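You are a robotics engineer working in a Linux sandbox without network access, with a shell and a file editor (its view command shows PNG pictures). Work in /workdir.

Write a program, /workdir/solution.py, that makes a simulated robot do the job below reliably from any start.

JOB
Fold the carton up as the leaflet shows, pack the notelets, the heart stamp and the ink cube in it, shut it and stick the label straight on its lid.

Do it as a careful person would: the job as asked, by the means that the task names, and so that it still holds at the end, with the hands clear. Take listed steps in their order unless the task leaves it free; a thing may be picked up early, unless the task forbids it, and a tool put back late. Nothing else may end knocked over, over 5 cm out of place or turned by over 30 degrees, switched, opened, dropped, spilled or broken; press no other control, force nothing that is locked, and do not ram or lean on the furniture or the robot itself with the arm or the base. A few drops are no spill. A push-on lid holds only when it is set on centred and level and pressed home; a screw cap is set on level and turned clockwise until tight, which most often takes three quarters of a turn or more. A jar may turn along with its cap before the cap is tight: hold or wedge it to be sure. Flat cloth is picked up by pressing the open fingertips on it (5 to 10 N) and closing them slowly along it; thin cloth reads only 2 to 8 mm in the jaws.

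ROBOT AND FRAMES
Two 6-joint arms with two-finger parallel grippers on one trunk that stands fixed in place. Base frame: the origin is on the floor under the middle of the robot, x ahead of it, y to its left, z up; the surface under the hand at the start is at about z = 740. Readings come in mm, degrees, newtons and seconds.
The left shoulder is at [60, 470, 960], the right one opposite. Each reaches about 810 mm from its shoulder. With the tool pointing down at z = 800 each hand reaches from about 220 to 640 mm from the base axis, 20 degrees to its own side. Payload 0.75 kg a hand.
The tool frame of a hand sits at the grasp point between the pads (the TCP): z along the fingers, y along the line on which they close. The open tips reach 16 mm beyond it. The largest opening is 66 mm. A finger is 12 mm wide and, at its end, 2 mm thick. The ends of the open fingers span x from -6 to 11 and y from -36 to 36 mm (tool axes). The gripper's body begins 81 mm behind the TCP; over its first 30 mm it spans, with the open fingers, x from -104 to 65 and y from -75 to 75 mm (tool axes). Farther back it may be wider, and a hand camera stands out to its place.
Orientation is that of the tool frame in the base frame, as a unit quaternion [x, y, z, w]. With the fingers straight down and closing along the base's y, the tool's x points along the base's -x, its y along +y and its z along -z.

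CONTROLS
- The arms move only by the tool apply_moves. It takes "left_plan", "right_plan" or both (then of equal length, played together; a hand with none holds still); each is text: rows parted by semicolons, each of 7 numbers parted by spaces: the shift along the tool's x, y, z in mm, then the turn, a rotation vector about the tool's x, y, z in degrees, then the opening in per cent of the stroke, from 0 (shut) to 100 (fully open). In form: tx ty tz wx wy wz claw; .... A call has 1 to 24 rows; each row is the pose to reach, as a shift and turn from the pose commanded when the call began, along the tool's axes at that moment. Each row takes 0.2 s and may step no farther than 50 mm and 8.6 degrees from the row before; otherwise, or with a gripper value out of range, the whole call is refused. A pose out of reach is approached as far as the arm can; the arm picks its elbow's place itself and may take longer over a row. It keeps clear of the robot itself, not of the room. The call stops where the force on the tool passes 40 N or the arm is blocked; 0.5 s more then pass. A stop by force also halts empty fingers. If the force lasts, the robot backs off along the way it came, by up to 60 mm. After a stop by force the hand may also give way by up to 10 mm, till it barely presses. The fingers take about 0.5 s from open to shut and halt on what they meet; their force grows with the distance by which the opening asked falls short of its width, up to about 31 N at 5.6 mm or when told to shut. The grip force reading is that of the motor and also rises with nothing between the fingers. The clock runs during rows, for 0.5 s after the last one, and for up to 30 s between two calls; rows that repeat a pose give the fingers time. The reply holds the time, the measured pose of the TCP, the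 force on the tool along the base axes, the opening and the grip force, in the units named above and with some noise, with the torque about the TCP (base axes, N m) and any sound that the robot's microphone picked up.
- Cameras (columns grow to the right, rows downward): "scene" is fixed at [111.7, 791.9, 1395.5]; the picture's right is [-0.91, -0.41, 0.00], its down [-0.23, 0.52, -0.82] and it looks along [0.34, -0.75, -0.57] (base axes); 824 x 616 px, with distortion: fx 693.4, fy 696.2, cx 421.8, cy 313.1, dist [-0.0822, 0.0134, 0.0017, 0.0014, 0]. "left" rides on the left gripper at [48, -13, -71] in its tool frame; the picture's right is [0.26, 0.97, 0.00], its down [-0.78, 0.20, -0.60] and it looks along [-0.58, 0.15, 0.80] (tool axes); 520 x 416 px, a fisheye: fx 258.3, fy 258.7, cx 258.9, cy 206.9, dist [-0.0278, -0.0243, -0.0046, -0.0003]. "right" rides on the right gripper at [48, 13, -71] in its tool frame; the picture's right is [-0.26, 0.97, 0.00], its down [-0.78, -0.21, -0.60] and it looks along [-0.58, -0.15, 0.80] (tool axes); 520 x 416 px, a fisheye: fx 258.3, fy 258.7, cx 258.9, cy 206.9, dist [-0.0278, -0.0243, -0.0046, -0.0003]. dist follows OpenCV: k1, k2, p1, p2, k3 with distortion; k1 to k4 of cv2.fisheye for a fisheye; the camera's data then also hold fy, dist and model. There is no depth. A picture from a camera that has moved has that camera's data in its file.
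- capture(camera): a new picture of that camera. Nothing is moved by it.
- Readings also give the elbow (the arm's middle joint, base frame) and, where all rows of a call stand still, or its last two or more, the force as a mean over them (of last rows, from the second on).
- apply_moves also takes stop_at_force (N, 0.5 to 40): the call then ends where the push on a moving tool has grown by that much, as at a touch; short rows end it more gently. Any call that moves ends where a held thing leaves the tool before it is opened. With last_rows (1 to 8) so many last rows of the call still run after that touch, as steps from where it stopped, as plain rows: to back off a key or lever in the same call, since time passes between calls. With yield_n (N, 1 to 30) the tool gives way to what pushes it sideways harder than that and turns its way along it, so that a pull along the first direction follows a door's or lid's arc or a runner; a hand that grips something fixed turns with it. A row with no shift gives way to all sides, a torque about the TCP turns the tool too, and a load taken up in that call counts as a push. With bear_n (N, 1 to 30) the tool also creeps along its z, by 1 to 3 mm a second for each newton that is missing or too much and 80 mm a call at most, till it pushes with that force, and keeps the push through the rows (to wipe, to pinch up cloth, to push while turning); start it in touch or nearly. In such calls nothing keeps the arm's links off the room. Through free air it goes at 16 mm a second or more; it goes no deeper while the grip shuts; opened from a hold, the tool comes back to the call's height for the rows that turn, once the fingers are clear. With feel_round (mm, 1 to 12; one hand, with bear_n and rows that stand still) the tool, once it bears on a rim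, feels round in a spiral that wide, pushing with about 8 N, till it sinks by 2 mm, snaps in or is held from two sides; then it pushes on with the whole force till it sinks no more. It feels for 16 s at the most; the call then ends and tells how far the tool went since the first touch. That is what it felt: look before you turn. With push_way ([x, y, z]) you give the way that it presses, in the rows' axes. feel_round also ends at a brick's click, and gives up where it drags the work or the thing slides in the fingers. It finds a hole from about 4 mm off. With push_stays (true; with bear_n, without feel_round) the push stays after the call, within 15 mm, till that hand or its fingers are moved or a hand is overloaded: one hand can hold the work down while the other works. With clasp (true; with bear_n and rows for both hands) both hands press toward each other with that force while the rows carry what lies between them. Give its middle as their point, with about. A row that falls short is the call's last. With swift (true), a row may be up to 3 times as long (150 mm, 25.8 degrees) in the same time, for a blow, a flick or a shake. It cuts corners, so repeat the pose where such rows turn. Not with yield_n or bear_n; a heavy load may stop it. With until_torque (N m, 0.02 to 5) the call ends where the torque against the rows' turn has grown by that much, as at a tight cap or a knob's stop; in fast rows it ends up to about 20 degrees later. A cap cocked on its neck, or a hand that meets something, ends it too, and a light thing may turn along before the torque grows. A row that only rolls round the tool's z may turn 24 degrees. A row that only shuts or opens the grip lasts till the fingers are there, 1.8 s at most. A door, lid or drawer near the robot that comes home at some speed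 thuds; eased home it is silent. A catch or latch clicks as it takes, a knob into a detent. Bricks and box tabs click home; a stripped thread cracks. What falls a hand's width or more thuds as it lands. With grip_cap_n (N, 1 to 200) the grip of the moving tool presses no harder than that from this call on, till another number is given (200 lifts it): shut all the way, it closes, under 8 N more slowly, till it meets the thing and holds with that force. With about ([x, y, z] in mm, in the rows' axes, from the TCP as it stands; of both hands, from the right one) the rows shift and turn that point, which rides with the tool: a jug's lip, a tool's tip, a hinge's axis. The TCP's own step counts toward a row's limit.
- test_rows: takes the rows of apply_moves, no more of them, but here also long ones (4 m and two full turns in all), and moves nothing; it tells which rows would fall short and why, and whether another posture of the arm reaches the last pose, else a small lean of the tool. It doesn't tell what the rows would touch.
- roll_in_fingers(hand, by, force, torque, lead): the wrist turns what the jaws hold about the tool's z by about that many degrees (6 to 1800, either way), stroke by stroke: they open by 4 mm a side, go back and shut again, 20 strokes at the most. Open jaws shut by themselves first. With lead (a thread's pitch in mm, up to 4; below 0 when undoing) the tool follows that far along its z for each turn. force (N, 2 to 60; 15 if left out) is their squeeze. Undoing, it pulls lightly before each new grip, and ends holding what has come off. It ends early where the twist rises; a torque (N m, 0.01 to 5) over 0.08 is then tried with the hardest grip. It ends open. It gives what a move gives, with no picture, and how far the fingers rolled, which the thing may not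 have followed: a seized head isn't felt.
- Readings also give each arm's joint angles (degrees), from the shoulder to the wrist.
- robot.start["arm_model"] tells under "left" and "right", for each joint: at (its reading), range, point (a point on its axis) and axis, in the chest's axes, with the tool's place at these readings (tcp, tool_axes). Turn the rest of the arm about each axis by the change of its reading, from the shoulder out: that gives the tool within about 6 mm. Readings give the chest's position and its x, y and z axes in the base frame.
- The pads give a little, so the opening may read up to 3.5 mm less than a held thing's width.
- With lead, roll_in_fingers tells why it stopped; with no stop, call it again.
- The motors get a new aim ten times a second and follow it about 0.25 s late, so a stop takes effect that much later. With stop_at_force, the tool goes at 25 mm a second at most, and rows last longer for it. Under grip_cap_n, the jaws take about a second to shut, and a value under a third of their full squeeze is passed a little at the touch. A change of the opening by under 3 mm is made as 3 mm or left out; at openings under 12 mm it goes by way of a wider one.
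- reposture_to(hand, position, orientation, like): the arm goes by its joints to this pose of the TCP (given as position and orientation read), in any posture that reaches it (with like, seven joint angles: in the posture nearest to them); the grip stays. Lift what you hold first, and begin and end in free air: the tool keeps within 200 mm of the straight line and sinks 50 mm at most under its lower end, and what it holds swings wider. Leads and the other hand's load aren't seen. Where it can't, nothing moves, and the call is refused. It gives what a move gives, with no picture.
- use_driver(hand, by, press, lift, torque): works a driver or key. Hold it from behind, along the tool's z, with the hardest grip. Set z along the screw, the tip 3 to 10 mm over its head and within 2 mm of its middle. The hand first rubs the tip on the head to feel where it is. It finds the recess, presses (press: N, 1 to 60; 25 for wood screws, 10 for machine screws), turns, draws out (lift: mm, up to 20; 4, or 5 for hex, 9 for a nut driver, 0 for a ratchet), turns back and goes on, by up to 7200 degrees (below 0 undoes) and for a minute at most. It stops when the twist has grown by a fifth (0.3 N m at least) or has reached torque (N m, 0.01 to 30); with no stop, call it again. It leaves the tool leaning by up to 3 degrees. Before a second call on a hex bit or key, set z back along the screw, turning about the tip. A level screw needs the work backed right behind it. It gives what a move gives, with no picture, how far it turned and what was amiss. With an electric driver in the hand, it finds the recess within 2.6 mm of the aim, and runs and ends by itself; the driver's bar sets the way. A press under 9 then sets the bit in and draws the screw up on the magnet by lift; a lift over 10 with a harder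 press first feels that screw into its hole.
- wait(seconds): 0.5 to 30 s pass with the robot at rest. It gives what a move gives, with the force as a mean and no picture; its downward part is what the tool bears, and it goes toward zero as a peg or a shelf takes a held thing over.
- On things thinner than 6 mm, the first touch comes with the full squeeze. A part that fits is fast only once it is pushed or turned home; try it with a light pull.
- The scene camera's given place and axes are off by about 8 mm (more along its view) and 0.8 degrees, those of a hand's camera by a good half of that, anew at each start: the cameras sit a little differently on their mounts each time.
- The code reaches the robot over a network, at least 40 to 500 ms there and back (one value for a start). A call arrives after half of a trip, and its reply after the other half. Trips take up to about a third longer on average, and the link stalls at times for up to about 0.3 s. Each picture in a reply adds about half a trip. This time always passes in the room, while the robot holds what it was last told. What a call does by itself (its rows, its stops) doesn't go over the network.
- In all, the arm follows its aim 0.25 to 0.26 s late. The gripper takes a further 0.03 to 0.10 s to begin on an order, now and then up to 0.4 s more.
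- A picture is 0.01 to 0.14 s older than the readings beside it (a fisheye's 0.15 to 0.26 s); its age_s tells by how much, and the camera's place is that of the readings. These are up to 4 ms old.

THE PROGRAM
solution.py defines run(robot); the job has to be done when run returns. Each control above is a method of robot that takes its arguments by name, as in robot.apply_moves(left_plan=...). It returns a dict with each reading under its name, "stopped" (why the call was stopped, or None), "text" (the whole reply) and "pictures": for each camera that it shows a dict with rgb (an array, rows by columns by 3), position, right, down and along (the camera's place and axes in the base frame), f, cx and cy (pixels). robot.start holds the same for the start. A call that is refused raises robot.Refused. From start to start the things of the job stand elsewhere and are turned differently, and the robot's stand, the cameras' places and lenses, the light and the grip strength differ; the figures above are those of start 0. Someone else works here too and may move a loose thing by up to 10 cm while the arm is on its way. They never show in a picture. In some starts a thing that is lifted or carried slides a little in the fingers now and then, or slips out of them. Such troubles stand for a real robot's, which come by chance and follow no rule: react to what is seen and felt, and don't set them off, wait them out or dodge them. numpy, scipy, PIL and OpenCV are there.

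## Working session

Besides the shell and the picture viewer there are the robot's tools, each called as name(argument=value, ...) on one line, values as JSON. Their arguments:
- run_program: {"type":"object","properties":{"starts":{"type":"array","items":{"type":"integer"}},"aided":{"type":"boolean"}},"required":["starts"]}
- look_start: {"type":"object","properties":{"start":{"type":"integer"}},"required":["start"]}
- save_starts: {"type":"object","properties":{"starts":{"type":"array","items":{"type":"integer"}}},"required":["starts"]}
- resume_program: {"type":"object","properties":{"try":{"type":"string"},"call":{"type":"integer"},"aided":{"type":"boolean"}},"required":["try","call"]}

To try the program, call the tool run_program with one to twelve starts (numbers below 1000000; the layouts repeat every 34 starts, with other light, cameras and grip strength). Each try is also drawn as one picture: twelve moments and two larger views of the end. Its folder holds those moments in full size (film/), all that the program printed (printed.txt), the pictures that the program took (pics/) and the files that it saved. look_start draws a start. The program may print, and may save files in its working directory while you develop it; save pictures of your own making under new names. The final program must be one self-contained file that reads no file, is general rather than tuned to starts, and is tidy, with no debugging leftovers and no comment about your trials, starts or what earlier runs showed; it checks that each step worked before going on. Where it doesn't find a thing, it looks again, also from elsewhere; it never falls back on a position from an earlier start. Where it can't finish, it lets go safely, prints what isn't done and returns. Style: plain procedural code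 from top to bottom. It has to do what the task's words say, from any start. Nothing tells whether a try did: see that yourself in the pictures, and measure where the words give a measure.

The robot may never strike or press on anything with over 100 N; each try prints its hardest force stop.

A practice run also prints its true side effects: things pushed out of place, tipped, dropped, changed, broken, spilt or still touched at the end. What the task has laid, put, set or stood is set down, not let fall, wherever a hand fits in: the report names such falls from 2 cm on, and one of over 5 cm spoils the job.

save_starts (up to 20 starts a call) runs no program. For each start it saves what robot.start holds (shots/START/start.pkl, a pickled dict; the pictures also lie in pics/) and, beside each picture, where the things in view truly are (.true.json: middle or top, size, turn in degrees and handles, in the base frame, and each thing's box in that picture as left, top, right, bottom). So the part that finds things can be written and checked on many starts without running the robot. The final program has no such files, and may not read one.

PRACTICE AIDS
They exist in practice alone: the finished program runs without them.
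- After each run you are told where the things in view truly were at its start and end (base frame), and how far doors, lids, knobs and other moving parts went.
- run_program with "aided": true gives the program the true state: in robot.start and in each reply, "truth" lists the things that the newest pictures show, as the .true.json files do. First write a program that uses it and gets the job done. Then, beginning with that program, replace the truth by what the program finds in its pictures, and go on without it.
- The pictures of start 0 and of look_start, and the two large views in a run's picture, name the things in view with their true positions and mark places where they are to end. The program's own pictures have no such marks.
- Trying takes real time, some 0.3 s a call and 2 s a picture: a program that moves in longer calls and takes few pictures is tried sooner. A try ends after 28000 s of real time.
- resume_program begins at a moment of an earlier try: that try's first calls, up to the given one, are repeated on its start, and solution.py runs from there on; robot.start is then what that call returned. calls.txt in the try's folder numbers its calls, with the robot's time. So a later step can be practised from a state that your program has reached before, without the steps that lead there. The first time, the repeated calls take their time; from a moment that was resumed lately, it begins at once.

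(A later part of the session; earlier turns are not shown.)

```bash
cd /workdir/f; cat b.py c.py
```

```text
# ---------------------------------------------------------------- the carton's panels

def mirrored(half):
    return half + [(-u, v) for u, v in half[::-1] if u]


# name: (parent, a point of its crease, the way from the crease to its free end, outline), all on the flat blank
PANELS = {
    'base': (None, (0, 0), (1, 0), mirrored([(75.7, -46), (75.7, 46)])),
    'front': ('base', (0, -46), (0, -1), mirrored([(0, -86), (6, -88), (10.5, -92), (12, -95.5), (73.4, -95.5), (73.4, -46)])),
    'back': ('base', (0, 46), (0, 1), mirrored([(73.4, 46), (73.4, 96)])),
    'lid': ('back', (0, 96), (0, 1), mirrored([(67.5, 96), (67.5, 185.5)])),
    'tuck': ('lid', (0, 185.5), (0, 1), mirrored([(63, 185.5), (63, 208), (60, 219), (53, 226), (43, 229)])),
}
for hand, s in SIDE.items():
    for part, parent, u, corners in [
            ('front ear', 'front', 73.4, [(73.4, -93.5), (92, -93.5), (114.5, -79), (114.5, -53), (111, -49), (73.4, -49)]),
            ('back ear', 'back', 73.4, [(73.4, 49), (111, 49), (114.5, 53), (114.5, 79), (92, 93.5), (73.4, 93.5)]),
            ('outer', 'base', 75.7, [(75.7, -46.5), (125.7, -46.5), (125.7, 46.5), (75.7, 46.5)]),
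            ('top', hand + ' outer', 125.7, [(125.7, -44), (130.6, -43.3), (130.6, 43.3), (125.7, 44)]),
            ('inner', hand + ' top', 130.6, [(130.6, -43.3), (179, -41), (179, 41), (130.6, 43.3)]),
            ('wing', 'lid', 67.5, [(67.5, 98), (76, 99), (90, 107), (100, 118), (107, 130), (109.5, 140), (109.5, 164), (67.5, 180)])]:
        PANELS[hand + ' ' + part] = (parent, (s * u, 0), (s, 0), [(s * a, b) for a, b in corners[::s]])


def fold(angles):
    """For each panel, the turn and shift that take it from the flat blank to its place in the carton's frame."""
    poses = {None: (np.eye(3), np.zeros(3))}
    for name, (parent, point, way, _) in PANELS.items():
        R, t = poses[parent]
        r = rot([way[1], -way[0], 0], angles.get(name, 0.0))
        c = np.array([point[0], point[1], CARD / 2])
        poses[name] = (R @ r, t + R @ (c - r @ c))
    return poses


def spread(corners, step=5.0):
    corners = np.array(corners, 'float32')
    low, high = corners.min(0), corners.max(0)
    grid = np.stack(np.meshgrid(*[np.linspace(a, b, int((b - a) / step) + 2) for a, b in zip(low, high)]), -1).reshape(-1, 2)
    inside = [cv2.pointPolygonTest(corners, tuple(p), True) > -0.3 for p in grid.tolist()]
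    return np.c_[grid[inside], np.full(sum(inside), CARD / 2)]


SKIN = {name: spread(panel[3]) for name, panel in PANELS.items()}


@lru_cache(None)
def hand_balls(h, width):
    """Balls (x, y, z, radius) in the tool's axes that fill the hand."""
    balls = []
    for side in (-1, 1):
        for s in (2, 7, 13, 20, 28, 37, 47, 58, 70, 84):
            r, wide = 1.2 + 0.15 * s, s if s < 80 else 45
            for x in np.linspace(-2.5 - 0.22 * wide + r, 8 + 0.3 * wide - r, 3):
                balls.append((x, side * (width / 2 + r), 16.5 - s, r))
        balls += [(x, side * y, -97, 16) for x in (-14, 14) for y in (12, 36, 60)]
    balls += [(0, 0, z, 32) for z in (-112, -140, -170, -200)]
    balls += [(54, 14 * SIDE[h], -78, 11), (-50, 0, -127, 18), (-82, 0, -122, 28)]
    return np.array(balls)


# ---------------------------------------------------------------- moving through free air

def box(centre, yaw, size, slope=0):
    return np.array(centre, float), rot('z', yaw) @ rot('x', slope), np.array(size) / 2


def box_gap(points, centre, R, half):
    beyond = abs((points - centre) @ R) - half
    return np.linalg.norm(np.maximum(beyond, 0), axis=-1) + np.minimum(beyond.max(-1), 0)


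def clearance(points):
    """How far points are from the nearest of the things round the carton; below zero inside one."""
    return np.min([box_gap(points, *thing) for thing in S['things'].values()], 0)


def hand_at(h, pose):
    balls = hand_balls(h, round(pose[2] * 0.66))
    return np.c_[balls[:, :3] @ pose[1].T + pose[0], balls[:, 3]]


def body(h, q, grip):
    """Balls that fill the hand, what it carries and the forearm, in the base frame."""
    p, R, _, joints = forward(h, q + S['offset'][h], True)
    arm = [np.r_[joints[4] + (joints[2] - joints[4]) * k, 36] for k in np.linspace(0, 1, 8)]
    load = [np.r_[p + R @ [0, 0, 30 if S['load'][h][0] == 'label' else 6], 34]] if h in S['load'] else []
    return np.vstack([hand_at(h, (p, R, grip))] + arm + load)


def carton_points():
    origin, M = frame(S['place'])
    return np.vstack([SKIN[name] @ R.T + t for name, (R, t) in fold(S['angles']).items() if name]) @ M.T + origin


def room(h, q, grip, tree):
    """How far the hand in this posture is from the nearest thing; the tree holds the carton's points."""
    balls, others = body(h, q, grip), body(OTHER[h], S['joints'][OTHER[h]], S['grip'][OTHER[h]])
    centres, radii = balls[:, :3], balls[:, 3]
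    gaps = [tree.query(centres)[0], clearance(centres), centres[:, 2] - TABLE, (cdist(centres, others[:, :3]) - others[:, 3]).min(1)]
    return (np.min(gaps, 0) - radii).min()


def posture(h, p, R):
    q, spare = postures(h, p, R)
    return q if spare > 1.5 else None


def is_free(h, pose, least=15):
    q = posture(h, *pose[:2])
    return q is not None and room(h, q, pose[2], cKDTree(carton_points())) > least


def swing(h, stops):
    """Joint angles, one set to a row, through the given ones."""
    rows = []
    for a, b in zip(stops, stops[1:]):
        (p0, R0), (p1, R1) = forward(h, a), forward(h, b)
        n = int(max(abs(b - a).max() / 7.5, np.linalg.norm(p1 - p0) / 42, np.linalg.norm(to_vec(R0.T @ R1)) / 7.5)) + 1
        rows += [a + (b - a) * t for t in np.arange(1, n + 1) / n]
    return rows


def travel(h, pose):
    """Take a hand to a pose by the shortest of several ways that keeps clear of things."""
    start, goal = S['joints'][h], posture(h, *pose[:2])
    if goal is None:
        raise Failed('the %s hand does not reach %s' % (h, np.round(pose[0])))
    grip = pose[2] if len(pose) > 2 else S['grip'][h]
    tree = cKDTree(carton_points())
    vias = []
    for q in (start, goal):
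        p, R = forward(h, q + S['offset'][h])
        shifts = [[0, 0, 45], [0, 0, 100], [0, 0, 160], -50 * R[:, 2], [-25, -SIDE[h] * 70, 60], [-50, -SIDE[h] * 110, 130]]
        vias.append([[]] + [[v] for v in (posture(h, p + shift, R) for shift in shifts) if v is not None and v[4] > min(25, q[4] - 3)])
    ways = sorted((swing(h, [start] + a + b + [goal]) for a in vias[0] for b in vias[1]), key=len)
    first, last = room(h, start, S['grip'][h], tree), room(h, goal, grip, tree)
    best = (-np.inf, None)
    for way in ways:
        spare = np.inf
        for i, q in enumerate(way):
            wanted = min(18, first + 3 * i, last + 3 * (len(way) - 1 - i))
            spare = min(spare, room(h, q, grip if i > 1 else S['grip'][h], tree) - wanted)
            if spare <= best[0]:
                break
        else:
            best = (spare, way)
        if best[0] > -2:
            break
    if best[0] < -4 or last < 4: print('   TRAVEL', h, 'spare %.0f first %.0f last %.0f' % (best[0], first, last))
    follow({h: [forward(h, q + S['offset'][h]) + (grip if i else S['grip'][h],) for i, q in enumerate(best[1] + [goal])]}, rest=0)
    (p, R), (p0, R0) = aim(h), now(h)
    if h in S['adrift'] or np.linalg.norm(p + R @ TIP - p0 - R0 @ TIP) > 25:
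        S['adrift'].discard(h)
        S['reply'] = S['robot'].reposture_to(hand=h, position=list(S['command'][h][0]), like=S['reply'][h + '_joint angles'],
                                             orientation=list(Rot.from_matrix(S['command'][h][1]).as_quat()))


# ---------------------------------------------------------------- poses at the carton

def frame(place):
    """Origin and axes of the carton (u to the right, v to the lid, z up) from x, y and yaw."""
    return np.array([place[0], place[1], TABLE]), rot('z', place[2])


def tilt(du, dv, az):
    """Tool axes in the carton's frame: the hand leans du degrees toward +u and dv toward +v; its camera is on the side az."""
    z = unit([-np.tan(np.radians(du)), -np.tan(np.radians(dv)), -1])
    return axes(z, np.cross(z, [np.cos(np.radians(az)), np.sin(np.radians(az)), 0]))


def own(h):
    """The direction of a hand's own side in the carton's frame, in degrees."""
    return 90 - 90 * SIDE[h]


def at(u, v, z, R, grip=None, point=TIP):
    """The pose that puts a point of the tool at (u, v, z) of the carton's frame, with the axes R of that frame."""
    origin, M = frame(S['place'])
    return (origin + M @ [u, v, z] - M @ R @ point, M @ R) + (() if grip is None else (grip,))


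def over(x, y, z, R):
    """The pose with the open fingertips z above a spot of the table, with axes R as for a carton that lies straight."""
    R = rot('z', -90) @ R
    return np.array([x, y, TABLE + z]) - R @ TIP, R, 100


def pad(R, way, width):
    """The tip of the finger that lies toward this way, in the tool's axes."""
    return TIP + [0, np.sign(R[:, 1] @ way) * width / 2, 0]


def finger_at(u, v, z, R, way, width):
    return at(u, v, z, R, width / 0.66, pad(R, way, width))


def back(pose, distance, up=0):
    """A pose drawn back along its fingers, and raised."""
    return (pose[0] - distance * pose[1][:, 2] + [0, 0, up],) + pose[1:]


def opened(pose, width):
    return pose[:2] + (width / 0.66,)


def local(h, point=TIP):
    """Where a point of the tool is in the carton's frame."""
    (origin, M), (p, R) = frame(S['place']), now(h)
    return M.T @ (p + R @ point - origin)


def sweep(pose, who, marks, step):
    """The poses pose(who, mark) for marks in small steps on from the first of the given ones."""
    marks, path = np.array(marks, float), []
    for a, b in zip(marks, marks[1:]):
        n = int(np.linalg.norm(b - a) / step) + 1
        path += [pose(who, a + (b - a) * t) for t in np.arange(1, n + 1) / n]
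    return path


# ---------------------------------------------------------------- cameras

def given_pose(pic):
    return np.array(pic['position'], float), Rot.from_matrix(np.transpose([pic['right'], pic['down'], pic['along']])).as_matrix()


def project(pic, points, pose=None):
    """Pixels of base-frame points in a hand camera's fisheye picture."""
    c, R = pose or pic['pose']
    X, k = (points - c) @ R, pic['dist']
    r = np.hypot(X[..., 0], X[..., 1]) + 1e-9
    t = np.minimum(np.arctan2(r, X[..., 2]), 1.35)
    s = t * (1 + t ** 2 * (k[0] + t ** 2 * (k[1] + t ** 2 * (k[2] + t ** 2 * k[3])))) / r
    return np.stack([pic['f'] * X[..., 0] * s + pic['cx'], pic['fy'] * X[..., 1] * s + pic['cy']], -1)


def on_level(pic, pixels, z):
    """The points at height z that these pixels show."""
    d = (np.asarray(pixels, float) - [pic['cx'], pic['cy']]) / [pic['f'], pic['fy']]
    r, k = np.linalg.norm(d, axis=-1, keepdims=True) + 1e-9, pic['dist']
    angles = np.linspace(0, 1.35, 200)
    t = np.interp(r, angles * np.polyval([k[3], k[2], k[1], k[0], 1], angles ** 2), angles)
    c, R = pic['pose']
    rays = np.concatenate([d / r * np.sin(t), np.cos(t)], -1) @ R.T
    return c + rays * (z - c[2]) / np.minimum(rays[..., 2:], -0.05)


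def sample(image, pixels, outside=0):
    pixels = pixels.astype('float32')
    return cv2.remap(image, pixels[..., 0], pixels[..., 1], cv2.INTER_LINEAR, borderValue=outside)


def camera_pose(h, q, offset=None, mount=None):
    p, R = forward(h, q + (S['offset'][h] if offset is None else offset))
    c, Rc = mount or S['mount'][h]
    return p + R @ c, R @ Rc


def look(h):
    """A picture from a hand, once it has come to rest."""
    wait(0.5)
    pic = dict(S['robot'].capture(camera=h)['pictures'][h], hand=h)
    c, Rc = given_pose(pic)
    c0, R0 = S['given mount'][h]
    R = Rc @ R0.T
    pic['q'] = inverse(h, c - R @ c0, R, S['joints'][h])[0]
    pic['pose'] = camera_pose(h, pic['q'])
    pic['hands'] = np.vstack([body(k, read_joints(k), opening(k) / 0.66) for k in HANDS])
    return shade(pic)


def shade(pic):
    """Add to a picture how pink and how light each pixel is, where it shows card, and where the hands hide the view."""
    r, g, b = cv2.split(cv2.GaussianBlur(pic['rgb'].astype('float32'), (0, 0), 0.7))
    total = r + g + b + 30
    pic['pink'], pic['light'] = (b + 0.35 * r - 1.35 * g) / total, np.log(total)
    wood = (g - b > 0.03 * total) & (total > 220)
    level, bright = (np.median(pic['pink'][wood]), np.median(total[wood])) if wood.sum() > 2000 else (-0.05, 450)
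    near = np.zeros(total.shape, 'uint8')
    X = (pic['hands'][:, :3] - pic['pose'][0]) @ pic['pose'][1]
    for pixel, point, radius in zip(project(pic, pic['hands'][:, :3]), X, pic['hands'][:, 3]):
        if point[2] > 0.3 * np.linalg.norm(point):
            cv2.circle(near, tuple(pixel.astype(int).tolist()), int(pic['f'] * (radius + 7) / np.linalg.norm(point)), 1, -1)
    dark = (total < 0.58 * bright) & ((near > 0) & (r - g < 0.13 * total) | (r - np.minimum(g, b) < 0.05 * total)) | (total < 0.17 * bright)
    dark = cv2.morphologyEx(cv2.medianBlur(dark.astype('uint8'), 5), cv2.MORPH_OPEN, np.ones((5, 5)))
    pic['hidden'] = cv2.dilate(dark, np.ones((3, 3))).astype('float32')
    pic['card'] = ((pic['pink'] > level + 0.055) & (r - g > np.where(r > 248, 8, 0.025 * total))).astype('float32')
    pic['small'] = [cv2.resize(m, None, fx=0.25, fy=0.25, interpolation=cv2.INTER_AREA) for m in (pic['card'] * (1 - pic['hidden']), 1 - pic['hidden'])]
    return pic


# ---------------------------------------------------------------- following the carton in pictures

def line_points(corners, step):
    """Points along the sides of an outline, and the way that each side runs."""
    points, ways = [], []
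    corners = np.array(corners, float)
    for a, b in zip(corners, np.roll(corners, -1, 0)):
        length = np.linalg.norm(b - a)
        n = int(round(length / step))
        points += [a + t * (b - a) for t in (np.arange(n) + 0.5) / max(n, 1)]
        ways += [(b - a) / length] * n
    return np.array(points), np.array(ways)


def edge_table():
    """For points on all edges of the flat blank: the place, the edge's way, the panel, and whether it is that panel's crease."""
    rows = []
    for i, name in enumerate(NAMES):
        for point, way in zip(*line_points(PANELS[name][3], 5)):
            creases = [n for n in NAMES[1:] if name in (n, PANELS[n][0]) and abs((point - PANELS[n][1]) @ PANELS[n][2]) < 0.1
                       and cv2.pointPolygonTest(np.float32(PANELS[n][3]), tuple(point), True) > -0.1]
            if creases in ([], [name]):
                rows.append([*point, CARD / 2, *way, 0, i, len(creases)])
    rows = np.array(rows)
    return rows[:, :3], rows[:, 3:6], rows[:, 6].astype(int), rows[:, 7] > 0


def panel_map():
    """The number of the panel, from 1, at each half millimetre of the flat blank."""
    image = np.zeros((1000, 1000), 'uint8')
    for i, name in enumerate(NAMES):
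        cv2.fillPoly(image, [np.round(2 * np.array(PANELS[name][3]) + 500).astype('int32')], i + 1)
    return image


def carried_by(hinge, name):
    return name is not None and (name == hinge or carried_by(hinge, PANELS[name][0]))


NAMES = list(PANELS)
EDGE_POINT, EDGE_WAY, EDGE_PANEL, EDGE_CREASE = edge_table()
PANEL_MAP = panel_map()
CARRIES = np.array([[carried_by(hinge, name) for name in NAMES] for hinge in NAMES])
RINGS = [np.array([(*(a + t * (b - a)), CARD / 2) for a, b in zip(c, np.roll(c, -1, 0)) for t in np.arange(0, 1, 30 / (np.linalg.norm(b - a) + 1))])
         for c in (np.array(panel[3], float) for panel in PANELS.values())]


def placed(place, angles):
    """The turns and shifts that take each panel from the flat blank to the base frame."""
    origin, M = frame(place)
    turns, shifts = zip(*map(fold(angles).get, NAMES))
    return M @ np.array(turns), np.array(shifts) @ M.T + origin


def cast(eye, points, turns, shifts):
    """For the rays from the eye through the points: how far before each point a panel is met (-inf if none is)."""
    start = np.einsum('pi,pij->pj', eye - shifts, turns)[:, None]
    ways = (points - eye) @ turns
    t = (CARD / 2 - start[..., 2]) / (ways[..., 2] + 1e-9)
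    spot = np.clip(2 * (start[..., :2] + t[..., None] * ways[..., :2]) + 500.5, 0, 999).astype(int)
    met = (PANEL_MAP[spot[..., 1], spot[..., 0]] == np.arange(1, len(NAMES) + 1)[:, None]) & (t > 0)
    return np.where(met, 1 - t, -np.inf).max(0) * np.linalg.norm(points - eye, axis=1)


def find_edges(pic, place, angles, reach, panels, rim_only=False):
    """Search across each visible edge of these panels: its number, point, pixel, normal, the edge found (pixels off) and its strength."""
    turns, shifts = placed(place, angles)
    bent = np.array([abs(angles.get(name, 0)) > 30 for name in NAMES])
    index = np.flatnonzero(panels[EDGE_PANEL] & (bent[EDGE_PANEL] | ~EDGE_CREASE))
    eye, panel = pic['pose'][0], EDGE_PANEL[index]
    points = np.einsum('nij,nj->ni', turns[panel], EDGE_POINT[index]) + shifts[panel]
    ways = np.einsum('nij,nj->ni', turns[panel], EDGE_WAY[index])
    across = np.cross(points - eye, ways)
    slant = np.linalg.norm(across, axis=1, keepdims=True)
    across *= 3 / slant
    seen = (cast(eye, points, turns, shifts) < 2) & (slant[:, 0] > 0.3 * np.linalg.norm(points - eye, axis=1))
    side = np.isfinite(cast(eye, points - across, turns, shifts)) * 1.0 - np.isfinite(cast(eye, points + across, turns, shifts))
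    pixels = project(pic, points)
    normals = (project(pic, points + ways) - pixels)[:, ::-1] * [1, -1]
    normals *= np.sign(((project(pic, points + across) - pixels) * normals).sum(1, keepdims=True)) / (np.linalg.norm(normals, axis=1, keepdims=True) + 1e-9)
    s = np.arange(-reach - 3, reach + 3.1, 0.5)
    line = pixels[:, None] + s[:, None] * normals[:, None]
    hidden = cv2.dilate(sample(pic['hidden'], line, 1), np.ones((1, 11)))[:, 6:-6] > 0.2
    fall, step = [cv2.filter2D(sample(pic[key], line), -1, np.r_[np.ones(4), 0, -np.ones(4)][None] / 4)[:, 6:-6] for key in ('pink', 'light')]
    within = cv2.blur(sample(pic['card'], line), (13, 1))[:, 6:-6] > 0.6
    strength = np.where(side[:, None] != 0, side[:, None] * fall / 0.05, within * abs(step) / 0.14) * ~hidden
    best = (np.tanh(strength / 2) * (1 - 0.4 * (s[6:-6] / reach) ** 2)).argmax(1)
    before, peak, after = [strength[np.arange(len(best)), np.clip(best + k, 0, len(s) - 13)] for k in (-1, 0, 1)]
    off = s[6:-6][best] + 0.5 * np.clip((after - before) / (2 * abs(2 * peak - before - after) + 1e-6), -1, 1)
    keep = seen & ~hidden[:, hidden.shape[1] // 2] & ((side != 0) | (not rim_only))
    return [v[keep] for v in (index, points, pixels, normals, off, np.clip(peak, 0, 1))]


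def overlap(pic, place, angles):
    """How well the carton's outline covers the card in a picture, from 0 to 1."""
    card, valid = pic['small']
    drawn, printed = np.zeros((2,) + card.shape, 'uint8')
    for name, ring, R, t in zip(NAMES, RINGS, *placed(place, angles)):
        corners = [np.round(4 * project(pic, ring @ R.T + t) - 6).astype('int32')]
        cv2.fillPoly(drawn, corners, 1, shift=4)
        if name == 'lid' and (pic['pose'][0] - t) @ R[:, 2] < 0:
            cv2.fillPoly(printed, corners, 1, shift=4)
    card, valid = card * (1 - printed), valid * (1 - printed)
    both = (drawn * card).sum()
    return both / ((drawn * valid).sum() + card.sum() - both + 1)


def search_place(pic, angles, near=None):
    """Find the carton anywhere in a picture; returns its place and how well it fits."""
    count, labels, stats, _ = cv2.connectedComponentsWithStats((pic['small'][0] > 0.5).astype('uint8'))
    if count < 2:
        return None, 0
    spots = on_level(pic, np.argwhere(labels == 1 + stats[1:, 4].argmax())[:, ::-1] * 4 + 1.5, TABLE + 10)[:, :2]
    middle = np.vstack([SKIN[name] @ R.T + t for name, R, t in zip(NAMES, *placed((0, 0, 0), angles))]).mean(0)
    yaws = np.arange(-180, 180, 30) if near is None else near[2] + np.arange(-50, 51, 25)
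    guesses = [np.r_[np.median(spots, 0) - (rot('z', yaw) @ middle)[:2], yaw] for yaw in yaws]
    guesses += [] if near is None else [near]
    fits = [minimize(lambda x: -overlap(pic, x, angles), g, method='Nelder-Mead',
                     options=dict(initial_simplex=g + np.vstack([np.zeros(3), np.diag([25, 25, 10])]), xatol=1.5, fatol=1, maxfev=70)) for g in guesses]
    best = min(fits, key=lambda fit: fit.fun)
    return best.x, -best.fun


def fit_carton(pics, place, angles, panels, reaches, loose=()):
    """Move the place and the hinges' angles until the edges of these panels lie on those in the pictures."""
    x0 = np.r_[place, [angles.get(name, 0.0) for name in NAMES[1:]]]
    x = x0.copy()
    doubt = np.r_[20, 20, 10, [10 if name in loose else 2 if abs(angles.get(name, 0)) > 3 else 0.7 for name in NAMES[1:]]]
    for reach in reaches:
        angles = dict(zip(NAMES[1:], x[3:]))
        turns, shifts = placed(x[:3], angles)
        pivots = np.array([R @ [*PANELS[name][1], CARD / 2] + t for name, R, t in zip(NAMES, turns, shifts)])
        spins = np.array([R @ [PANELS[name][2][1], -PANELS[name][2][0], 0] for name, R in zip(NAMES, turns)])
        spins[0] = 0, 0, 1
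        found = []
        for pic in pics:
            index, points, pixels, normals, off, strength = find_edges(pic, x[:3], angles, reach, panels)
            slope = np.stack([((project(pic, points + d) - pixels) * normals).sum(1) for d in np.eye(3)], 1)
            turn = (np.cross(spins[:, None], points - pivots[:, None]) * slope).sum(2) * CARRIES[:, EDGE_PANEL[index]]
            found.append(np.c_[slope[:, :2], np.radians(turn.T), off, strength])
        found = np.vstack(found)
        J, off, strength = found[:, :-2], found[:, -2], found[:, -1]
        move = np.zeros(len(x))
        for _ in range(5):
            weight = 0.25 * (strength > 0.4) * strength / (1 + ((off - J @ move) / max(1, reach / 3)) ** 2)
            move = np.linalg.solve(J.T * weight @ J + np.diag(doubt ** -2.0), J.T * weight @ off + (x0 - x) / doubt ** 2)
        x += move
    good = (strength > 0.5) & (abs(off) < 2)
    return x[:3], dict(zip(NAMES[1:], x[3:])), good.sum() / max(len(good), 60)


def scan_hinge(pics, place, angles, hinge, low, high):
    """The angle of one hinge, within limits, at which its panels fit the pictures best."""
    def merit(angle):
        trial = {**angles, hinge: angle}
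        edges = sum((find_edges(pic, place, trial, 1.5, CARRIES[NAMES.index(hinge)])[5] - 0.7).sum() for pic in pics)
        return edges + 150 * sum(overlap(pic, place, trial) for pic in pics) - abs(angle - angles.get(hinge, 0)) / 15
    return max(np.arange(low, high + 1, 2.5), key=merit)


def track(pics, place, angles, open_hinges):
    """The carton's place and angles from pictures; open_hinges gives limits for the angles that are not known well."""
    firm = ~CARRIES[[NAMES.index(name) for name in open_hinges]].any(0)
    place, angles, _ = fit_carton(pics, place, angles, firm, (12, 8, 4))
    for name, (low, high) in open_hinges.items():
        angles[name] = scan_hinge(pics, place, angles, name, low, high)
    return fit_carton(pics, place, angles, np.ones(len(NAMES), bool), (7, 5, 3, 3), open_hinges)


def fit_rim(pic, place):
    """Fit the camera's pose to the flat blank's rim and keep the edges found with the picture; True if it fits."""
    origin, M = frame(place)
    for reach in (20, 14, 8, 4, 3):
        _, points, pixels, normals, off, strength = find_edges(pic, place, {}, reach, np.ones(len(NAMES), bool), rim_only=True)
        points, pixels, normals = [v[strength > 0.6] for v in (points + [0, 0, 0.45], pixels + off[:, None] * normals, normals)]
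        if len(points) < 70:
            return False
        c, R = pic['pose']

        def misses(x):
            return np.r_[((project(pic, points, (c + x[:3], from_vec(x[3:] / 2) @ R)) - pixels) * normals).sum(1), x * reach * 0.01]
        fit = least_squares(misses, np.zeros(6), loss='cauchy', f_scale=max(0.5, reach / 5))
        pic['pose'] = c + fit.x[:3], from_vec(fit.x[3:] / 2) @ R
    pic['rim'] = ((points - origin) @ M, pixels, normals)
    return np.median(abs(fit.fun[:-6])) < 0.7 and overlap(pic, place, {}) > 0.5


def calibrate(groups):
    """Fit the joints' offsets and the cameras' mounts to groups (place, pictures) of the flat blank; returns the last place and the misfit."""
    def unpack(x, h):
        c, R = S['given mount'][h]
        x = x[12 * HANDS.index(h):]
        return x[:6], (c + x[6:9], from_vec(x[9:12]) @ R)

    def misses(x):
        out = [x[:24] * np.tile([0.5] * 6 + [0.25] * 3 + [2.0] * 3, 2)]
        for place, (_, pics) in zip(x[24:].reshape(-1, 3), groups):
            origin, M = frame(place)
            for pic in pics:
                local, pixels, normals = pic['rim']
                pose = camera_pose(pic['hand'], pic['q'], *unpack(x, pic['hand']))
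                out.append(0.5 * ((project(pic, local @ M.T + origin, pose) - pixels) * normals).sum(1))
        return out
    x = least_squares(lambda x: np.concatenate(misses(x)), np.concatenate([np.zeros(24)] + [place for place, _ in groups]), loss='soft_l1').x
    for h in HANDS:
        S['offset'][h], S['mount'][h] = unpack(x, h)
    return x[-3:], max(2 * np.median(abs(pixels)) for pixels in misses(x)[1:])
```

```bash
cd /workdir/f; cat d.py e.py
```

```text
# ---------------------------------------------------------------- finding the other things

def rectangle(u, v, width, depth):
    return np.array([(-1, -1), (1, -1), (1, 1), (-1, 1)]) * [width / 2, depth / 2] + [u, v]


def heart(v, width):
    t = np.linspace(0, 2 * np.pi, 40)
    return np.c_[16 * np.sin(t) ** 3, 13 * np.cos(t) - 5 * np.cos(2 * t) - 2 * np.cos(3 * t) - np.cos(4 * t) + 2.5] * width / 32 + [0, v]


WHITE, MAT = (235, 235, 232), (100, 118, 120)
SIZE = {'notelets': (36, 56, 18), 'heart stamp': (30, 30, 22), 'ink cube': (34, 34, 19), 'label': (48, 70, 0.5)}
BOARD, FEEDER = (140, 300, 6), (120, 118, 75)
# How each thing looks from above, with a little of what lies round it: colours and outlines, painted in order.
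TOPS = {
    'notelets': [(MAT, rectangle(0, 0, 41, 61)), (WHITE, rectangle(0, 0, 36, 56)), ((55, 130, 70), rectangle(0, 0, 36, 22)),
                 ((120, 170, 130), rectangle(0, 0, 29, 4))],
    'heart stamp': [((130, 120, 100), rectangle(0, 0, 34, 34)), ((235, 200, 145), rectangle(0, 0, 30, 30)), ((35, 32, 30), heart(0, 19))],
    'ink cube': [((80, 85, 100), rectangle(0, 0, 38, 38)), ((100, 60, 145), rectangle(0, 0, 34, 34)), (WHITE, rectangle(0, 0, 29, 29)),
                 ((200, 190, 215), rectangle(0, 5.5, 18, 7)), ((195, 180, 210), rectangle(0, -5, 16, 5))],
    'label': [((70, 75, 88), rectangle(0, 18, 54, 40)), (WHITE, rectangle(0, 0, 48, 70)), ((200, 130, 145), rectangle(0, 0, 42.5, 64.5)),
              (WHITE, rectangle(0, 0, 39.5, 61.5)), ((185, 55, 75), heart(-14.5, 17)), ((205, 150, 160), rectangle(0, 19, 21, 6)),
              ((205, 145, 155), rectangle(0, 6.5, 31, 5))],
}


def paint(shapes, scale, yaw=0):
    """An image (rows along y, columns along x) of turned shapes round its middle, and how much of each pixel they cover."""
    half = int(max(np.linalg.norm(corners, axis=1).max() for _, corners in shapes) / scale) + 1
    image = np.zeros((8 * half + 4, 8 * half + 4, 4), 'float32')
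    for colour, corners in shapes:
        turned = corners @ rot('z', yaw)[:2, :2].T * 4 / scale + 4 * half + 1.5
        cv2.fillPoly(image, [np.round(8 * turned).astype('int32')], (*np.resize(colour, 3).tolist(), 1), shift=3)
    image = cv2.resize(image, None, fx=0.25, fy=0.25, interpolation=cv2.INTER_AREA)
    return image[..., :3] / np.maximum(image[..., 3:], 1e-6), image[..., 3]


def level_grid(low, high, scale, z):
    x, y = np.meshgrid(np.arange(low[0], high[0], scale), np.arange(low[1], high[1], scale))
    return np.dstack([x, y, 0 * x + z])


def vivid(rgb):
    """Colours with their hue made stronger."""
    rgb = np.float32(rgb)
    return 2.5 * rgb - 1.5 * rgb.mean(-1, keepdims=True)


def fit_top(pic, name, guess):
    """Refine the middle of a thing's top and its yaw (x, y, z, yaw) at the height z; returns them and the likeness, up to 1."""
    colours, cover = paint(TOPS[name], 1)
    flat = np.argwhere(cover > 0.9)[:, ::-1] - len(cover) // 2
    wanted = vivid(colours[cover > 0.9])
    wanted = unit((wanted - wanted.mean()).ravel())
    image, eye = vivid(cv2.GaussianBlur(pic['rgb'], (0, 0), 0.6)), pic['pose'][0]

    def middle(x):
        return eye + (np.r_[x[:2], guess[2]] - eye) * (1 - x[2] / (eye[2] - guess[2]))

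    def unlike(x):
        seen = sample(image, project(pic, np.c_[flat, 0 * flat[:, 0]] @ rot('z', x[3]).T + middle(x))[None]).ravel()
        return -wanted @ unit(seen - seen.mean() + 1e-6) + 0.01 * (x[2] / 6) ** 2
    start = np.r_[guess[:2], 0, guess[3]]
    fit = minimize(unlike, start, method='Nelder-Mead',
                   options=dict(initial_simplex=start + np.vstack([np.zeros(4), np.diag([2, 2, 3, 6])]), xatol=0.1, fatol=1, maxfev=160))
    return np.r_[fit.x[:2], guess[2], fit.x[3]], -fit.fun


def find_top(pic, name, z, low, high):
    """Look for a thing with its top near height z between two corners; returns (x, y, z, yaw) and the likeness."""
    grid = level_grid(low, high, 2.5, z)
    view = vivid(sample(cv2.GaussianBlur(pic['rgb'], (0, 0), 0.8), project(pic, grid)))
    scores, yaws = [], np.arange(0, 360, 15)
    for yaw in yaws:
        colours, cover = paint(TOPS[name], 2.5, yaw)
        pattern = (vivid(colours) - vivid(colours)[cover > 0.5].mean()) * cover[..., None]
        total, square = [cv2.filter2D(view_power.mean(2), -1, cover) for view_power in (view, view ** 2)]
        match = sum(cv2.filter2D(view[..., k], -1, pattern[..., k]) for k in range(3)) - pattern.sum() * total / cover.sum()
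        scores.append(match / np.sqrt(np.maximum(square - total ** 2 / cover.sum(), 0) + 400 * cover.sum()))
    best, turn, fits = np.max(scores, 0), np.argmax(scores, 0), []
    for _ in range(3):
        spot = np.unravel_index(best.argmax(), best.shape)
        fits.append(fit_top(pic, name, np.r_[grid[spot], yaws[turn[spot]]]))
        best[np.linalg.norm(grid - grid[spot], axis=2) < 20] = -np.inf
    return max(fits, key=lambda fit: fit[1])


def find_shape(grid, evidence, shapes, yaws):
    """The x, y and yaw at which weighted shapes gather the most evidence from a map of the table."""
    best = (-np.inf, None)
    for yaw in yaws:
        weights, cover = paint(shapes, 5, yaw)
        pattern = weights[..., 0] * cover
        score = cv2.filter2D(np.float32(evidence), -1, pattern, borderType=cv2.BORDER_CONSTANT)
        if score.max() > best[0]:
            best = score.max(), np.r_[grid[np.unravel_index(score.argmax(), score.shape)][:2], yaw]
    return best[1]


def map_table(pics):
    """Note where the parts board, the leaflet and the table's front edge are."""
    grid = level_grid((100, -750), (950, 700), 5, TABLE + 3)
    sums, weights = np.zeros((3,) + grid.shape[:2]), 0.02
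    for pic in pics:
        pixels = project(pic, grid)
        r, g, b = np.moveaxis(np.float32(sample(pic['rgb'], pixels)), 2, 0)
        total, eye = r + g + b + 30, pic['pose'][0]
        weight = (sample(pic['hidden'], pixels, 1) < 0.1) * ((eye[2] - TABLE) / np.linalg.norm(grid - eye, axis=2)) ** 2
        wood = (r - b > 0.07 * total) & (g - b > 0.03 * total) & (weight > 0.3)
        warm = (r - b) / total
        bright, usual = (np.median(total[wood]), np.median(warm[wood])) if wood.any() else (450, 0.13)
        board = (warm < usual - 0.08) & (g + b - 2 * r > -0.04 * total) & (total < bright) & (total > 0.55 * bright)
        white = (abs(warm) < 0.06) & (abs(r - g) < 0.035 * total) & (total > 0.95 * bright)
        sums += weight * np.array([2 * board - 1, 2 * white - 1, np.clip(np.log(total / bright), -0.6, 0)])
        weights = weights + weight
    board, white, light = sums / weights
    board = find_shape(grid, board, [(-1, rectangle(0, 0, BOARD[0] + 50, BOARD[1] + 50)), (1, rectangle(0, 0, *BOARD[:2]))], np.arange(0, 180, 3))
    foot = find_shape(grid, white, [(-1, rectangle(0, -7, 500, 66)), (1, rectangle(0, 13, 420, 26))], np.arange(-130, -49, 2))
    edge = find_shape(grid, light * (grid[..., 0] < 450), [(-1, rectangle(0, -8, 700, 16)), (1, rectangle(0, 8, 700, 16))], [-90])
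    S['things']['board'] = box((*board[:2], TABLE - 20), board[2], np.add(BOARD, (0, 0, 46)))
    S['things']['leaflet'] = box(np.r_[foot[:2], TABLE] + rot('z', foot[2]) @ rot('x', 54) @ [0, 150, -27], foot[2], (430, 360, 60), 54)
    S['table edge'] = edge[0]


def spot_thing(pic, name, low=(150, -750), high=(850, 700)):
    """Look in a picture for the label or a thing to pack, between two corners, and note where it is; False if it is not there."""
    size = SIZE[name]
    spot, likeness = find_top(pic, name, TABLE + (FEEDER if name == 'label' else BOARD)[2] + size[2], low, high)
    if likeness < 0.72:
        return False
    if name == 'label':
        S['things']['feeder'] = box(np.r_[spot[:2], TABLE + FEEDER[2] / 2] + rot('z', spot[3]) @ [0, 48, 0], spot[3], FEEDER)
    elif box_gap(np.r_[spot[:2], TABLE], *S['things']['board']) > 0:
        spot[:3] = on_level(pic, project(pic, spot[:3]), TABLE + size[2])
    S['things'][name] = box(spot[:3] - [0, 0, size[2] / 2], spot[3], size)
    return True


def spot_again(h, name):
    """Look for a thing round where it was; returns how far it has moved."""
    before = S['things'][name][0]
    if not spot_thing(look(h), name, before[:2] - 140, before[:2] + 140):
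        del S['things'][name]
        raise Failed('the %s is not where it was' % name)
    return np.linalg.norm(S['things'][name][0] - before)


def search(name, pics=()):
    """Find a thing in these pictures, or else from one new view after another."""
    h = 'left' if name == 'label' else 'right'
    if any(spot_thing(pic, name) for pic in pics if pic['hand'] == h):
        return
    for x, y in [(380, 330), (380, 160), (520, 260), (520, 440), (320, 480), (400, 0)]:
        pose = over(x, -SIDE[h] * y, 200, tilt(0, -10, -90))
        if is_free(h, pose):
            travel(h, pose)
            if spot_thing(look(h), name):
                return
    raise Failed('the %s is nowhere to be seen' % name)


# ---------------------------------------------------------------- the first look round

# Views as (mm ahead, mm to the hand's own side, height, lean to that side, lean ahead, the camera's side)
HIGH_VIEWS = [(-20, 110, 280, 0, 0, -90), (0, 130, 170, 15, 0, 0), (-20, 70, 160, 22, -12, -50)]
LOW_VIEWS = [(0, 40, 60, 22, 12, -55), (0, 30, 60, 28, -10, 50), (-10, 20, 60, 18, 30, 0)]
ASIDE = (-10, 310, 290, 0, 0, -90)


def view_pose(h, view, x=350, y=0):
    s, (ahead, aside, z, du, dv, az) = SIDE[h], view
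    return over(x + ahead, y - s * aside, z, tilt(s * du, dv, 90 - s * (90 - az)))


def take_views(views, x=350, y=0):
    """Pictures from both hands in turn, while the other stands aside."""
    pics = []
    for h in HANDS:
        for pose in [view_pose(h, view, x, y) for view in views]:
            if is_free(h, pose):
                travel(h, pose)
                pics.append(look(h))
        travel(h, view_pose(h, ASIDE))
    return pics


def map_things(pics):
    for pic in pics:
        pic['pose'] = camera_pose(pic['hand'], pic['q'])
    map_table(pics)
    for name in SIZE:
        search(name, pics)


def survey():
    """Find everything on the table, and measure the arms and the cameras on the flat blank."""
    pics, fitted, places = [], [], []
    for h in sorted(HANDS, key=lambda h: -abs(now(h)[0][1])):
        travel(h, view_pose(h, ASIDE))
        pics.append(look(h))
    pics += take_views(HIGH_VIEWS)
    for pic in pics:
        place = search_place(pic, {})[0]
        if place is not None and fit_rim(pic, place):
            fitted.append(pic)
            places.append(place)
    if min(sum(pic['hand'] == h for pic in fitted) for h in HANDS) < 2:
        raise Failed('the flat carton is not seen well')
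    groups = [(np.median(places, 0), fitted)]
    place, misfit = calibrate(groups)
    if misfit > 2.5:
        raise Failed('the pictures of the flat carton do not agree')
    S['place'] = place
    map_things(pics)
    for pic in take_views(LOW_VIEWS, np.clip(place[0], 320, 400), np.clip(place[1], -80, 80)):
        found = search_place(pic, {}, place)[0]
        if found is not None and fit_rim(pic, found):
            if np.linalg.norm(found - place) > 14:
                place = found
                groups.append((place, []))
            groups[-1][1].append(pic)
    S['place'], misfit = calibrate(groups)
    if misfit > 2.5:
        raise Failed('the pictures of the flat carton do not agree')
    map_things(pics)


# ---------------------------------------------------------------- watching the carton

def parked(h):
    return at(SIDE[h] * 190, 0, 150, tilt(SIDE[h] * 10, 0, own(h)), 100)


def front_view(h):
    return at(SIDE[h] * 150, -30, 130, tilt(SIDE[h] * 8, 0, -90), 100)


def visit(h, pose):
    """Travel to a view, unless the hand is about there or cannot be; True if it is there."""
    p, R = aim(h)
    if np.linalg.norm(p - pose[0]) < 25 and np.linalg.norm(to_vec(R.T @ pose[1])) < 8:
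        return True
    for view in (pose, back(pose, 0, 50), (pose[0] + [50, 0, 20],) + pose[1:], (pose[0] + [-50, -SIDE[h] * 50, 20],) + pose[1:]):
        if is_free(h, view, 10):
            travel(h, view)
            return True
    return False


def observe(h, view=parked):
    """Look at the carton with one hand and update its place and angles; returns how far it has moved."""
    before = S['place']
    for pose in (view and view(h), front_view(h) if view is parked else parked(h), view_pose(h, HIGH_VIEWS[0])):
        if pose and not visit(h, pose):
            continue
        pic = look(h)
        fit = track([pic], before, S['angles'], S['unsure'])
        if fit[2] < 0.75 or np.linalg.norm(fit[0] - before) > 12:
            found = search_place(pic, S['angles'], before)[0]
            if found is not None:
                fit = max(fit, track([pic], found, S['angles'], S['unsure']), key=lambda fit: fit[2])
        if fit[2] > 0.55:
            S['place'], S['angles'] = fit[:2]
            return np.linalg.norm((S['place'] - before) * [1, 1, 1.5])
    raise Failed('the carton does not look as it should')


# ---------------------------------------------------------------- holding the carton down and dragging it

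def on_flap(h):
    return at(SIDE[h] * 143, 0, 4, tilt(SIDE[h] * 20, 0, own(h)), 100)


def on_base(h):
    return at(SIDE[h] * 17, -8, 4, tilt(SIDE[h] * 17, 0, 90 + SIDE[h] * 68), 0)


def on_side(h):
    return at(SIDE[h] * 73, -10, 32, tilt(0, -25, -90), 60)


def on_wall(h):
    return at(SIDE[h] * 32, -46, 32, tilt(SIDE[h] * 15, 0, own(h)), 50)


def on_outer(h):
    """The shut fingertips on a flat outer wall, with the hand turned to suit the arm and not the carton."""
    origin, M = frame(S['place'])
    x, y, _ = origin + SIDE[h] * 112 * M[:, 0]
    return opened(over(x, y, 2.5, tilt(SIDE[h] * 15, np.clip((340 - x) / 8, -20, 15), own(h))), 0)


def on_floor(h):
    return at(SIDE[h] * 15, 0, 2.5, tilt(SIDE[h] * 12, 0, own(h)), 100 if max(S['angles']['front'], S['angles']['back']) < 20 else 66)


def on_floor_across(h):
    return at(0, 0, 2.5, tilt(0, 12 if S['place'][0] < 330 else -8, -90), 100)


def on_lid(h):
    return at(0, 0, 51, tilt(SIDE[h] * 5, 0, own(h)), 100)


def on_board(h):
    """The shut fingertips on a free part of the parts board, well away from the carton."""
    (centre, R, half), carton = S['things']['board'], cKDTree(carton_points())
    spots = sorted(product((-52, 52), (-115, -45, 45, 115)), key=lambda spot: 2 * abs(spot[1]) - carton.query(centre + R @ [*spot, half[2]])[0])
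    for x, y, _ in (centre + R @ [*spot, 0] for spot in spots):
        for lean in (0, 20):
            pose = opened(over(x, y, BOARD[2] + 2, tilt(0, -lean, -90)), 0)
            if is_free(h, back(pose, 0, 8), 7) and is_free(h, back(pose, 25, 50), 7):
                return pose
    raise Failed('there is no room for a finger on the parts board')


CLAMPS = (on_side, on_wall)


def touch(h, spot, force):
    """Bring a hand to a spot, watched by the other if that is free, and push down or clamp there."""
    if not S['holds']:
        visit(OTHER[h], parked(OTHER[h]))
    travel(h, back(spot(h), 25, 50))
    if not S['holds'] and observe(OTHER[h]) > 15:
        raise Failed('the carton has been moved')
    S['holds'][h], pose = spot, spot(h)
    go(h, back(pose, 0, 8), step=25, rest=0)
    go(h, pose, step=4, rest=0)
    if spot in CLAMPS:
        go(h, opened(pose, 0), rest=3, grip_cap_n=20)
        if spot is on_side and not 2 < opening(h) < 10:
            raise Failed('the side wall is not between the fingers')
    press(h, [0, 0, -force], shares=(0.25, 0.5, 0.75, 1))


def release():
    """Take the hands that hold the carton off it."""
    holds, S['holds'] = S['holds'], {}
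    for h, spot in holds.items():
        press(h, [0, 0, 2])
        pose = now(h) + (55 if spot in CLAMPS else S['grip'][h],)
        follow({h: [back(pose, 0, z) for z in (0, 0, 0)[:3 * (spot in CLAMPS)] + (5, 12, 30, 60)]}, rest=0, grip_cap_n=200)
    for h in holds:
        visit(h, parked(h))


def drag_ways():
    """The ways {hand: spot} to take hold of the carton for dragging it, and whether each can also turn it."""
    angles = S['angles']
    floors = [on_floor, on_floor_across] if angles['back'] < 20 else [on_floor]
    if angles['lid'] > 75:
        return [({h: on_lid}, False) for h in HANDS]
    if min(angles['left top'], angles['right top']) > 80:
        return [({h: spot}, True) for spot in CLAMPS for h in HANDS]
    if angles['front'] > 80:
        return [({h: on_wall}, True) for h in HANDS] + [({h: on_floor}, False) for h in HANDS]
    if box_gap(carton_points(), *S['things']['board']).min() < 4:
        return [({'left': spot, 'right': on_board}, False) for spot in floors + [on_outer]]
    return [(dict.fromkeys(HANDS, on_outer), True)] + [({h: spot}, False) for spot in floors for h in HANDS]


def drag(goal, way):
    """Slide the carton to a place."""
    release()
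    forces = {h: {on_side: 1, on_wall: 1, on_lid: 8, on_board: 18}.get(spot, 11) for h, spot in way.items()}
    for h, spot in way.items():
        touch(h, spot, forces[h])
    move, paths, push = goal - S['place'], {}, {}
    n = int(max(np.linalg.norm(move[:2]) / 12, abs(move[2]) / 3)) + 2
    turns, shifts = carried(S['place'] + np.outer(np.arange(1, n + 1) / n, move))
    for h in (h for h in way if way[h] is not on_board):
        p, R = now(h)
        paths[h] = [(M @ p + t, M @ R, S['grip'][h]) for M, t in zip(turns, shifts)]
        taut = SIDE[h] * 0.2 * frame(goal)[1][:, 0] * (way[h] is on_outer)
        push[h] = forces[h] * (0.3 * unit(paths[h][-1][0] - p + 1e-6) + taut - [0, 0, 1]), TIP
    follow(paths, push=push)
    S['place'] = goal
    release()
    observe(next(iter(way)))


# ---------------------------------------------------------------- choosing where the carton lies for a step

def carried(places):
    """The turns and shifts that take the carton from where it is to each of these places."""
    origin, M = frame(S['place'])
    turns = Rot.from_rotvec(places[:, 2:] * [0, 0, 1], degrees=True).as_matrix() @ M.T
    return turns, np.c_[places[:, :2], np.full(len(places), TABLE)] - turns @ origin


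def joint_ease(needs, places):
    """For each place of the carton, the degrees that the joints have to spare on these paths [(hand, poses)]."""
    turns, shifts = carried(places)
    ease = []
    for h, path in needs:
        p, R = [np.array([pose[k] for pose in path]) for k in (0, 1)]
        q, spare = postures(h, p @ turns.transpose(0, 2, 1) + shifts[:, None], turns[:, None] @ R)
        jump = abs(np.diff(q, axis=1)).max((1, 2), initial=0)
        ease.append(np.minimum(np.minimum(spare - 1.5, q[..., 4] / 2 - 4).min(1), 100 - jump))
    return np.min(ease, 0)


def hand_ease(needs, place):
    """The millimetres that the hands have to spare to the things round the carton, with the carton at this place."""
    (turn,), (shift,) = carried(place[None])
    balls = np.vstack([hand_at(h, pose) for h, path in needs for pose in path])
    return (clearance(balls[:, :3] @ turn.T + shift) - balls[:, 3]).min() - 4


def price(ease):
    return 20 * np.exp(-np.maximum(ease, -30) / 3)


def drag_plans():
    """The places that the carton may be dragged to, its own first, and for each the effort and the way of holding it."""
    yaws = np.r_[S['place'][2], np.arange(-130, -49, 10)]
    places = np.vstack([S['place'], np.stack(np.meshgrid(np.arange(260, 481, 12.0), np.arange(-200, 201, 16.0), yaws), -1).reshape(-1, 3)])
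    ways, efforts = drag_ways(), []
    for way, turns in ways:
        needs = holding(way)
        ease = joint_ease(needs, places)
        ease = np.minimum(ease, min(ease[0], hand_ease(needs, places[0])))
        efforts.append(price(2 * ease) + (3 if turns else np.where(places[:, 2] == yaws[0], 4, np.inf)))
    effort = np.min(efforts, 0) + np.linalg.norm((places - places[0]) * [1, 1, 2], axis=1) / 120
    return places, np.r_[0, effort[1:]], [ways[k][0] for k in np.argmin(efforts, 0)]


def holding(way):
    return [(h, [spot(h), back(spot(h), 25, 50)]) for h, spot in way.items() if spot is not on_board]


def best_place(needs, places, effort, ways, gap=2):
    """The cost of doing these paths at the best of the places, with this gap round the carton, and the number of that place."""
    joints, points, best = joint_ease(needs, places), carton_points()[::4], (np.inf, None)
    touching = (clearance(points) < 2).sum()
    for i in np.argsort(price(joints) + effort):
        if price(joints[i]) + effort[i] >= min(best[0], 200):
            break
        turns, shifts = carried(S['place'] + np.outer([0.15, 0.3, 0.5, 0.75, 1], places[i] - S['place']))
        moved = points @ turns.transpose(0, 2, 1) + shifts[:, None]
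        ease = min(joints[i], clearance(moved[-1]).min() - gap, moved[-1][moved[-1][:, 2] < TABLE + 5, 0].min() - S['table edge'] + 12)
        if price(ease) + effort[i] < best[0]:
            total = price(min(ease, hand_ease(needs + holding(ways[i] if i else {}), places[i]))) + effort[i]
            if total < best[0] and (clearance(moved) < 2).sum(1).max() <= touching + 1:
                best = total, i
    return best


def arrange(options, needs, extra=lambda option: 0):
    """Of several ways to do a step, pick the easiest and drag the carton to where it can be done; needs(option) gives its paths."""
    for attempt in range(5):
        (places, effort, ways), best = drag_plans(), (200, None, None)
        effort[1:] += 2 * attempt
        for option in sorted(options, key=extra):
            if extra(option) < best[0]:
                cost, i = best_place(needs(option), places, effort, ways)
                best = min(best, (cost + extra(option), i, option), key=lambda plan: plan[0])
        cost, i, option = best
        if cost > 14 and attempt == 0:
            # First bring the carton to where it has room and can be turned.
            turning = dict.fromkeys(HANDS, on_outer) if S['angles']['front'] < 80 else drag_ways()[0][0]
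            i = best_place(holding(turning), places, effort / 4, ways, 14)[1] or i
        if i is None:
            break
        if i == 0:
            return option
        drag(places[i], ways[i])
    raise Failed('the carton cannot be brought to a place with room for this')


def prepare(hands, paths, spot):
    """Arrange the carton for one of these hands to follow its paths while the other holds it at a spot; returns the working hand."""
    h = arrange(hands, lambda h: [(h, path) for path in paths(h)] + holding({OTHER[h]: spot}), lambda h: 2 * (S['holds'] != {OTHER[h]: spot}))
    if S['holds'] != {OTHER[h]: spot}:
        release()
        touch(OTHER[h], spot, 5 if spot is on_side else 21)
    return h
```

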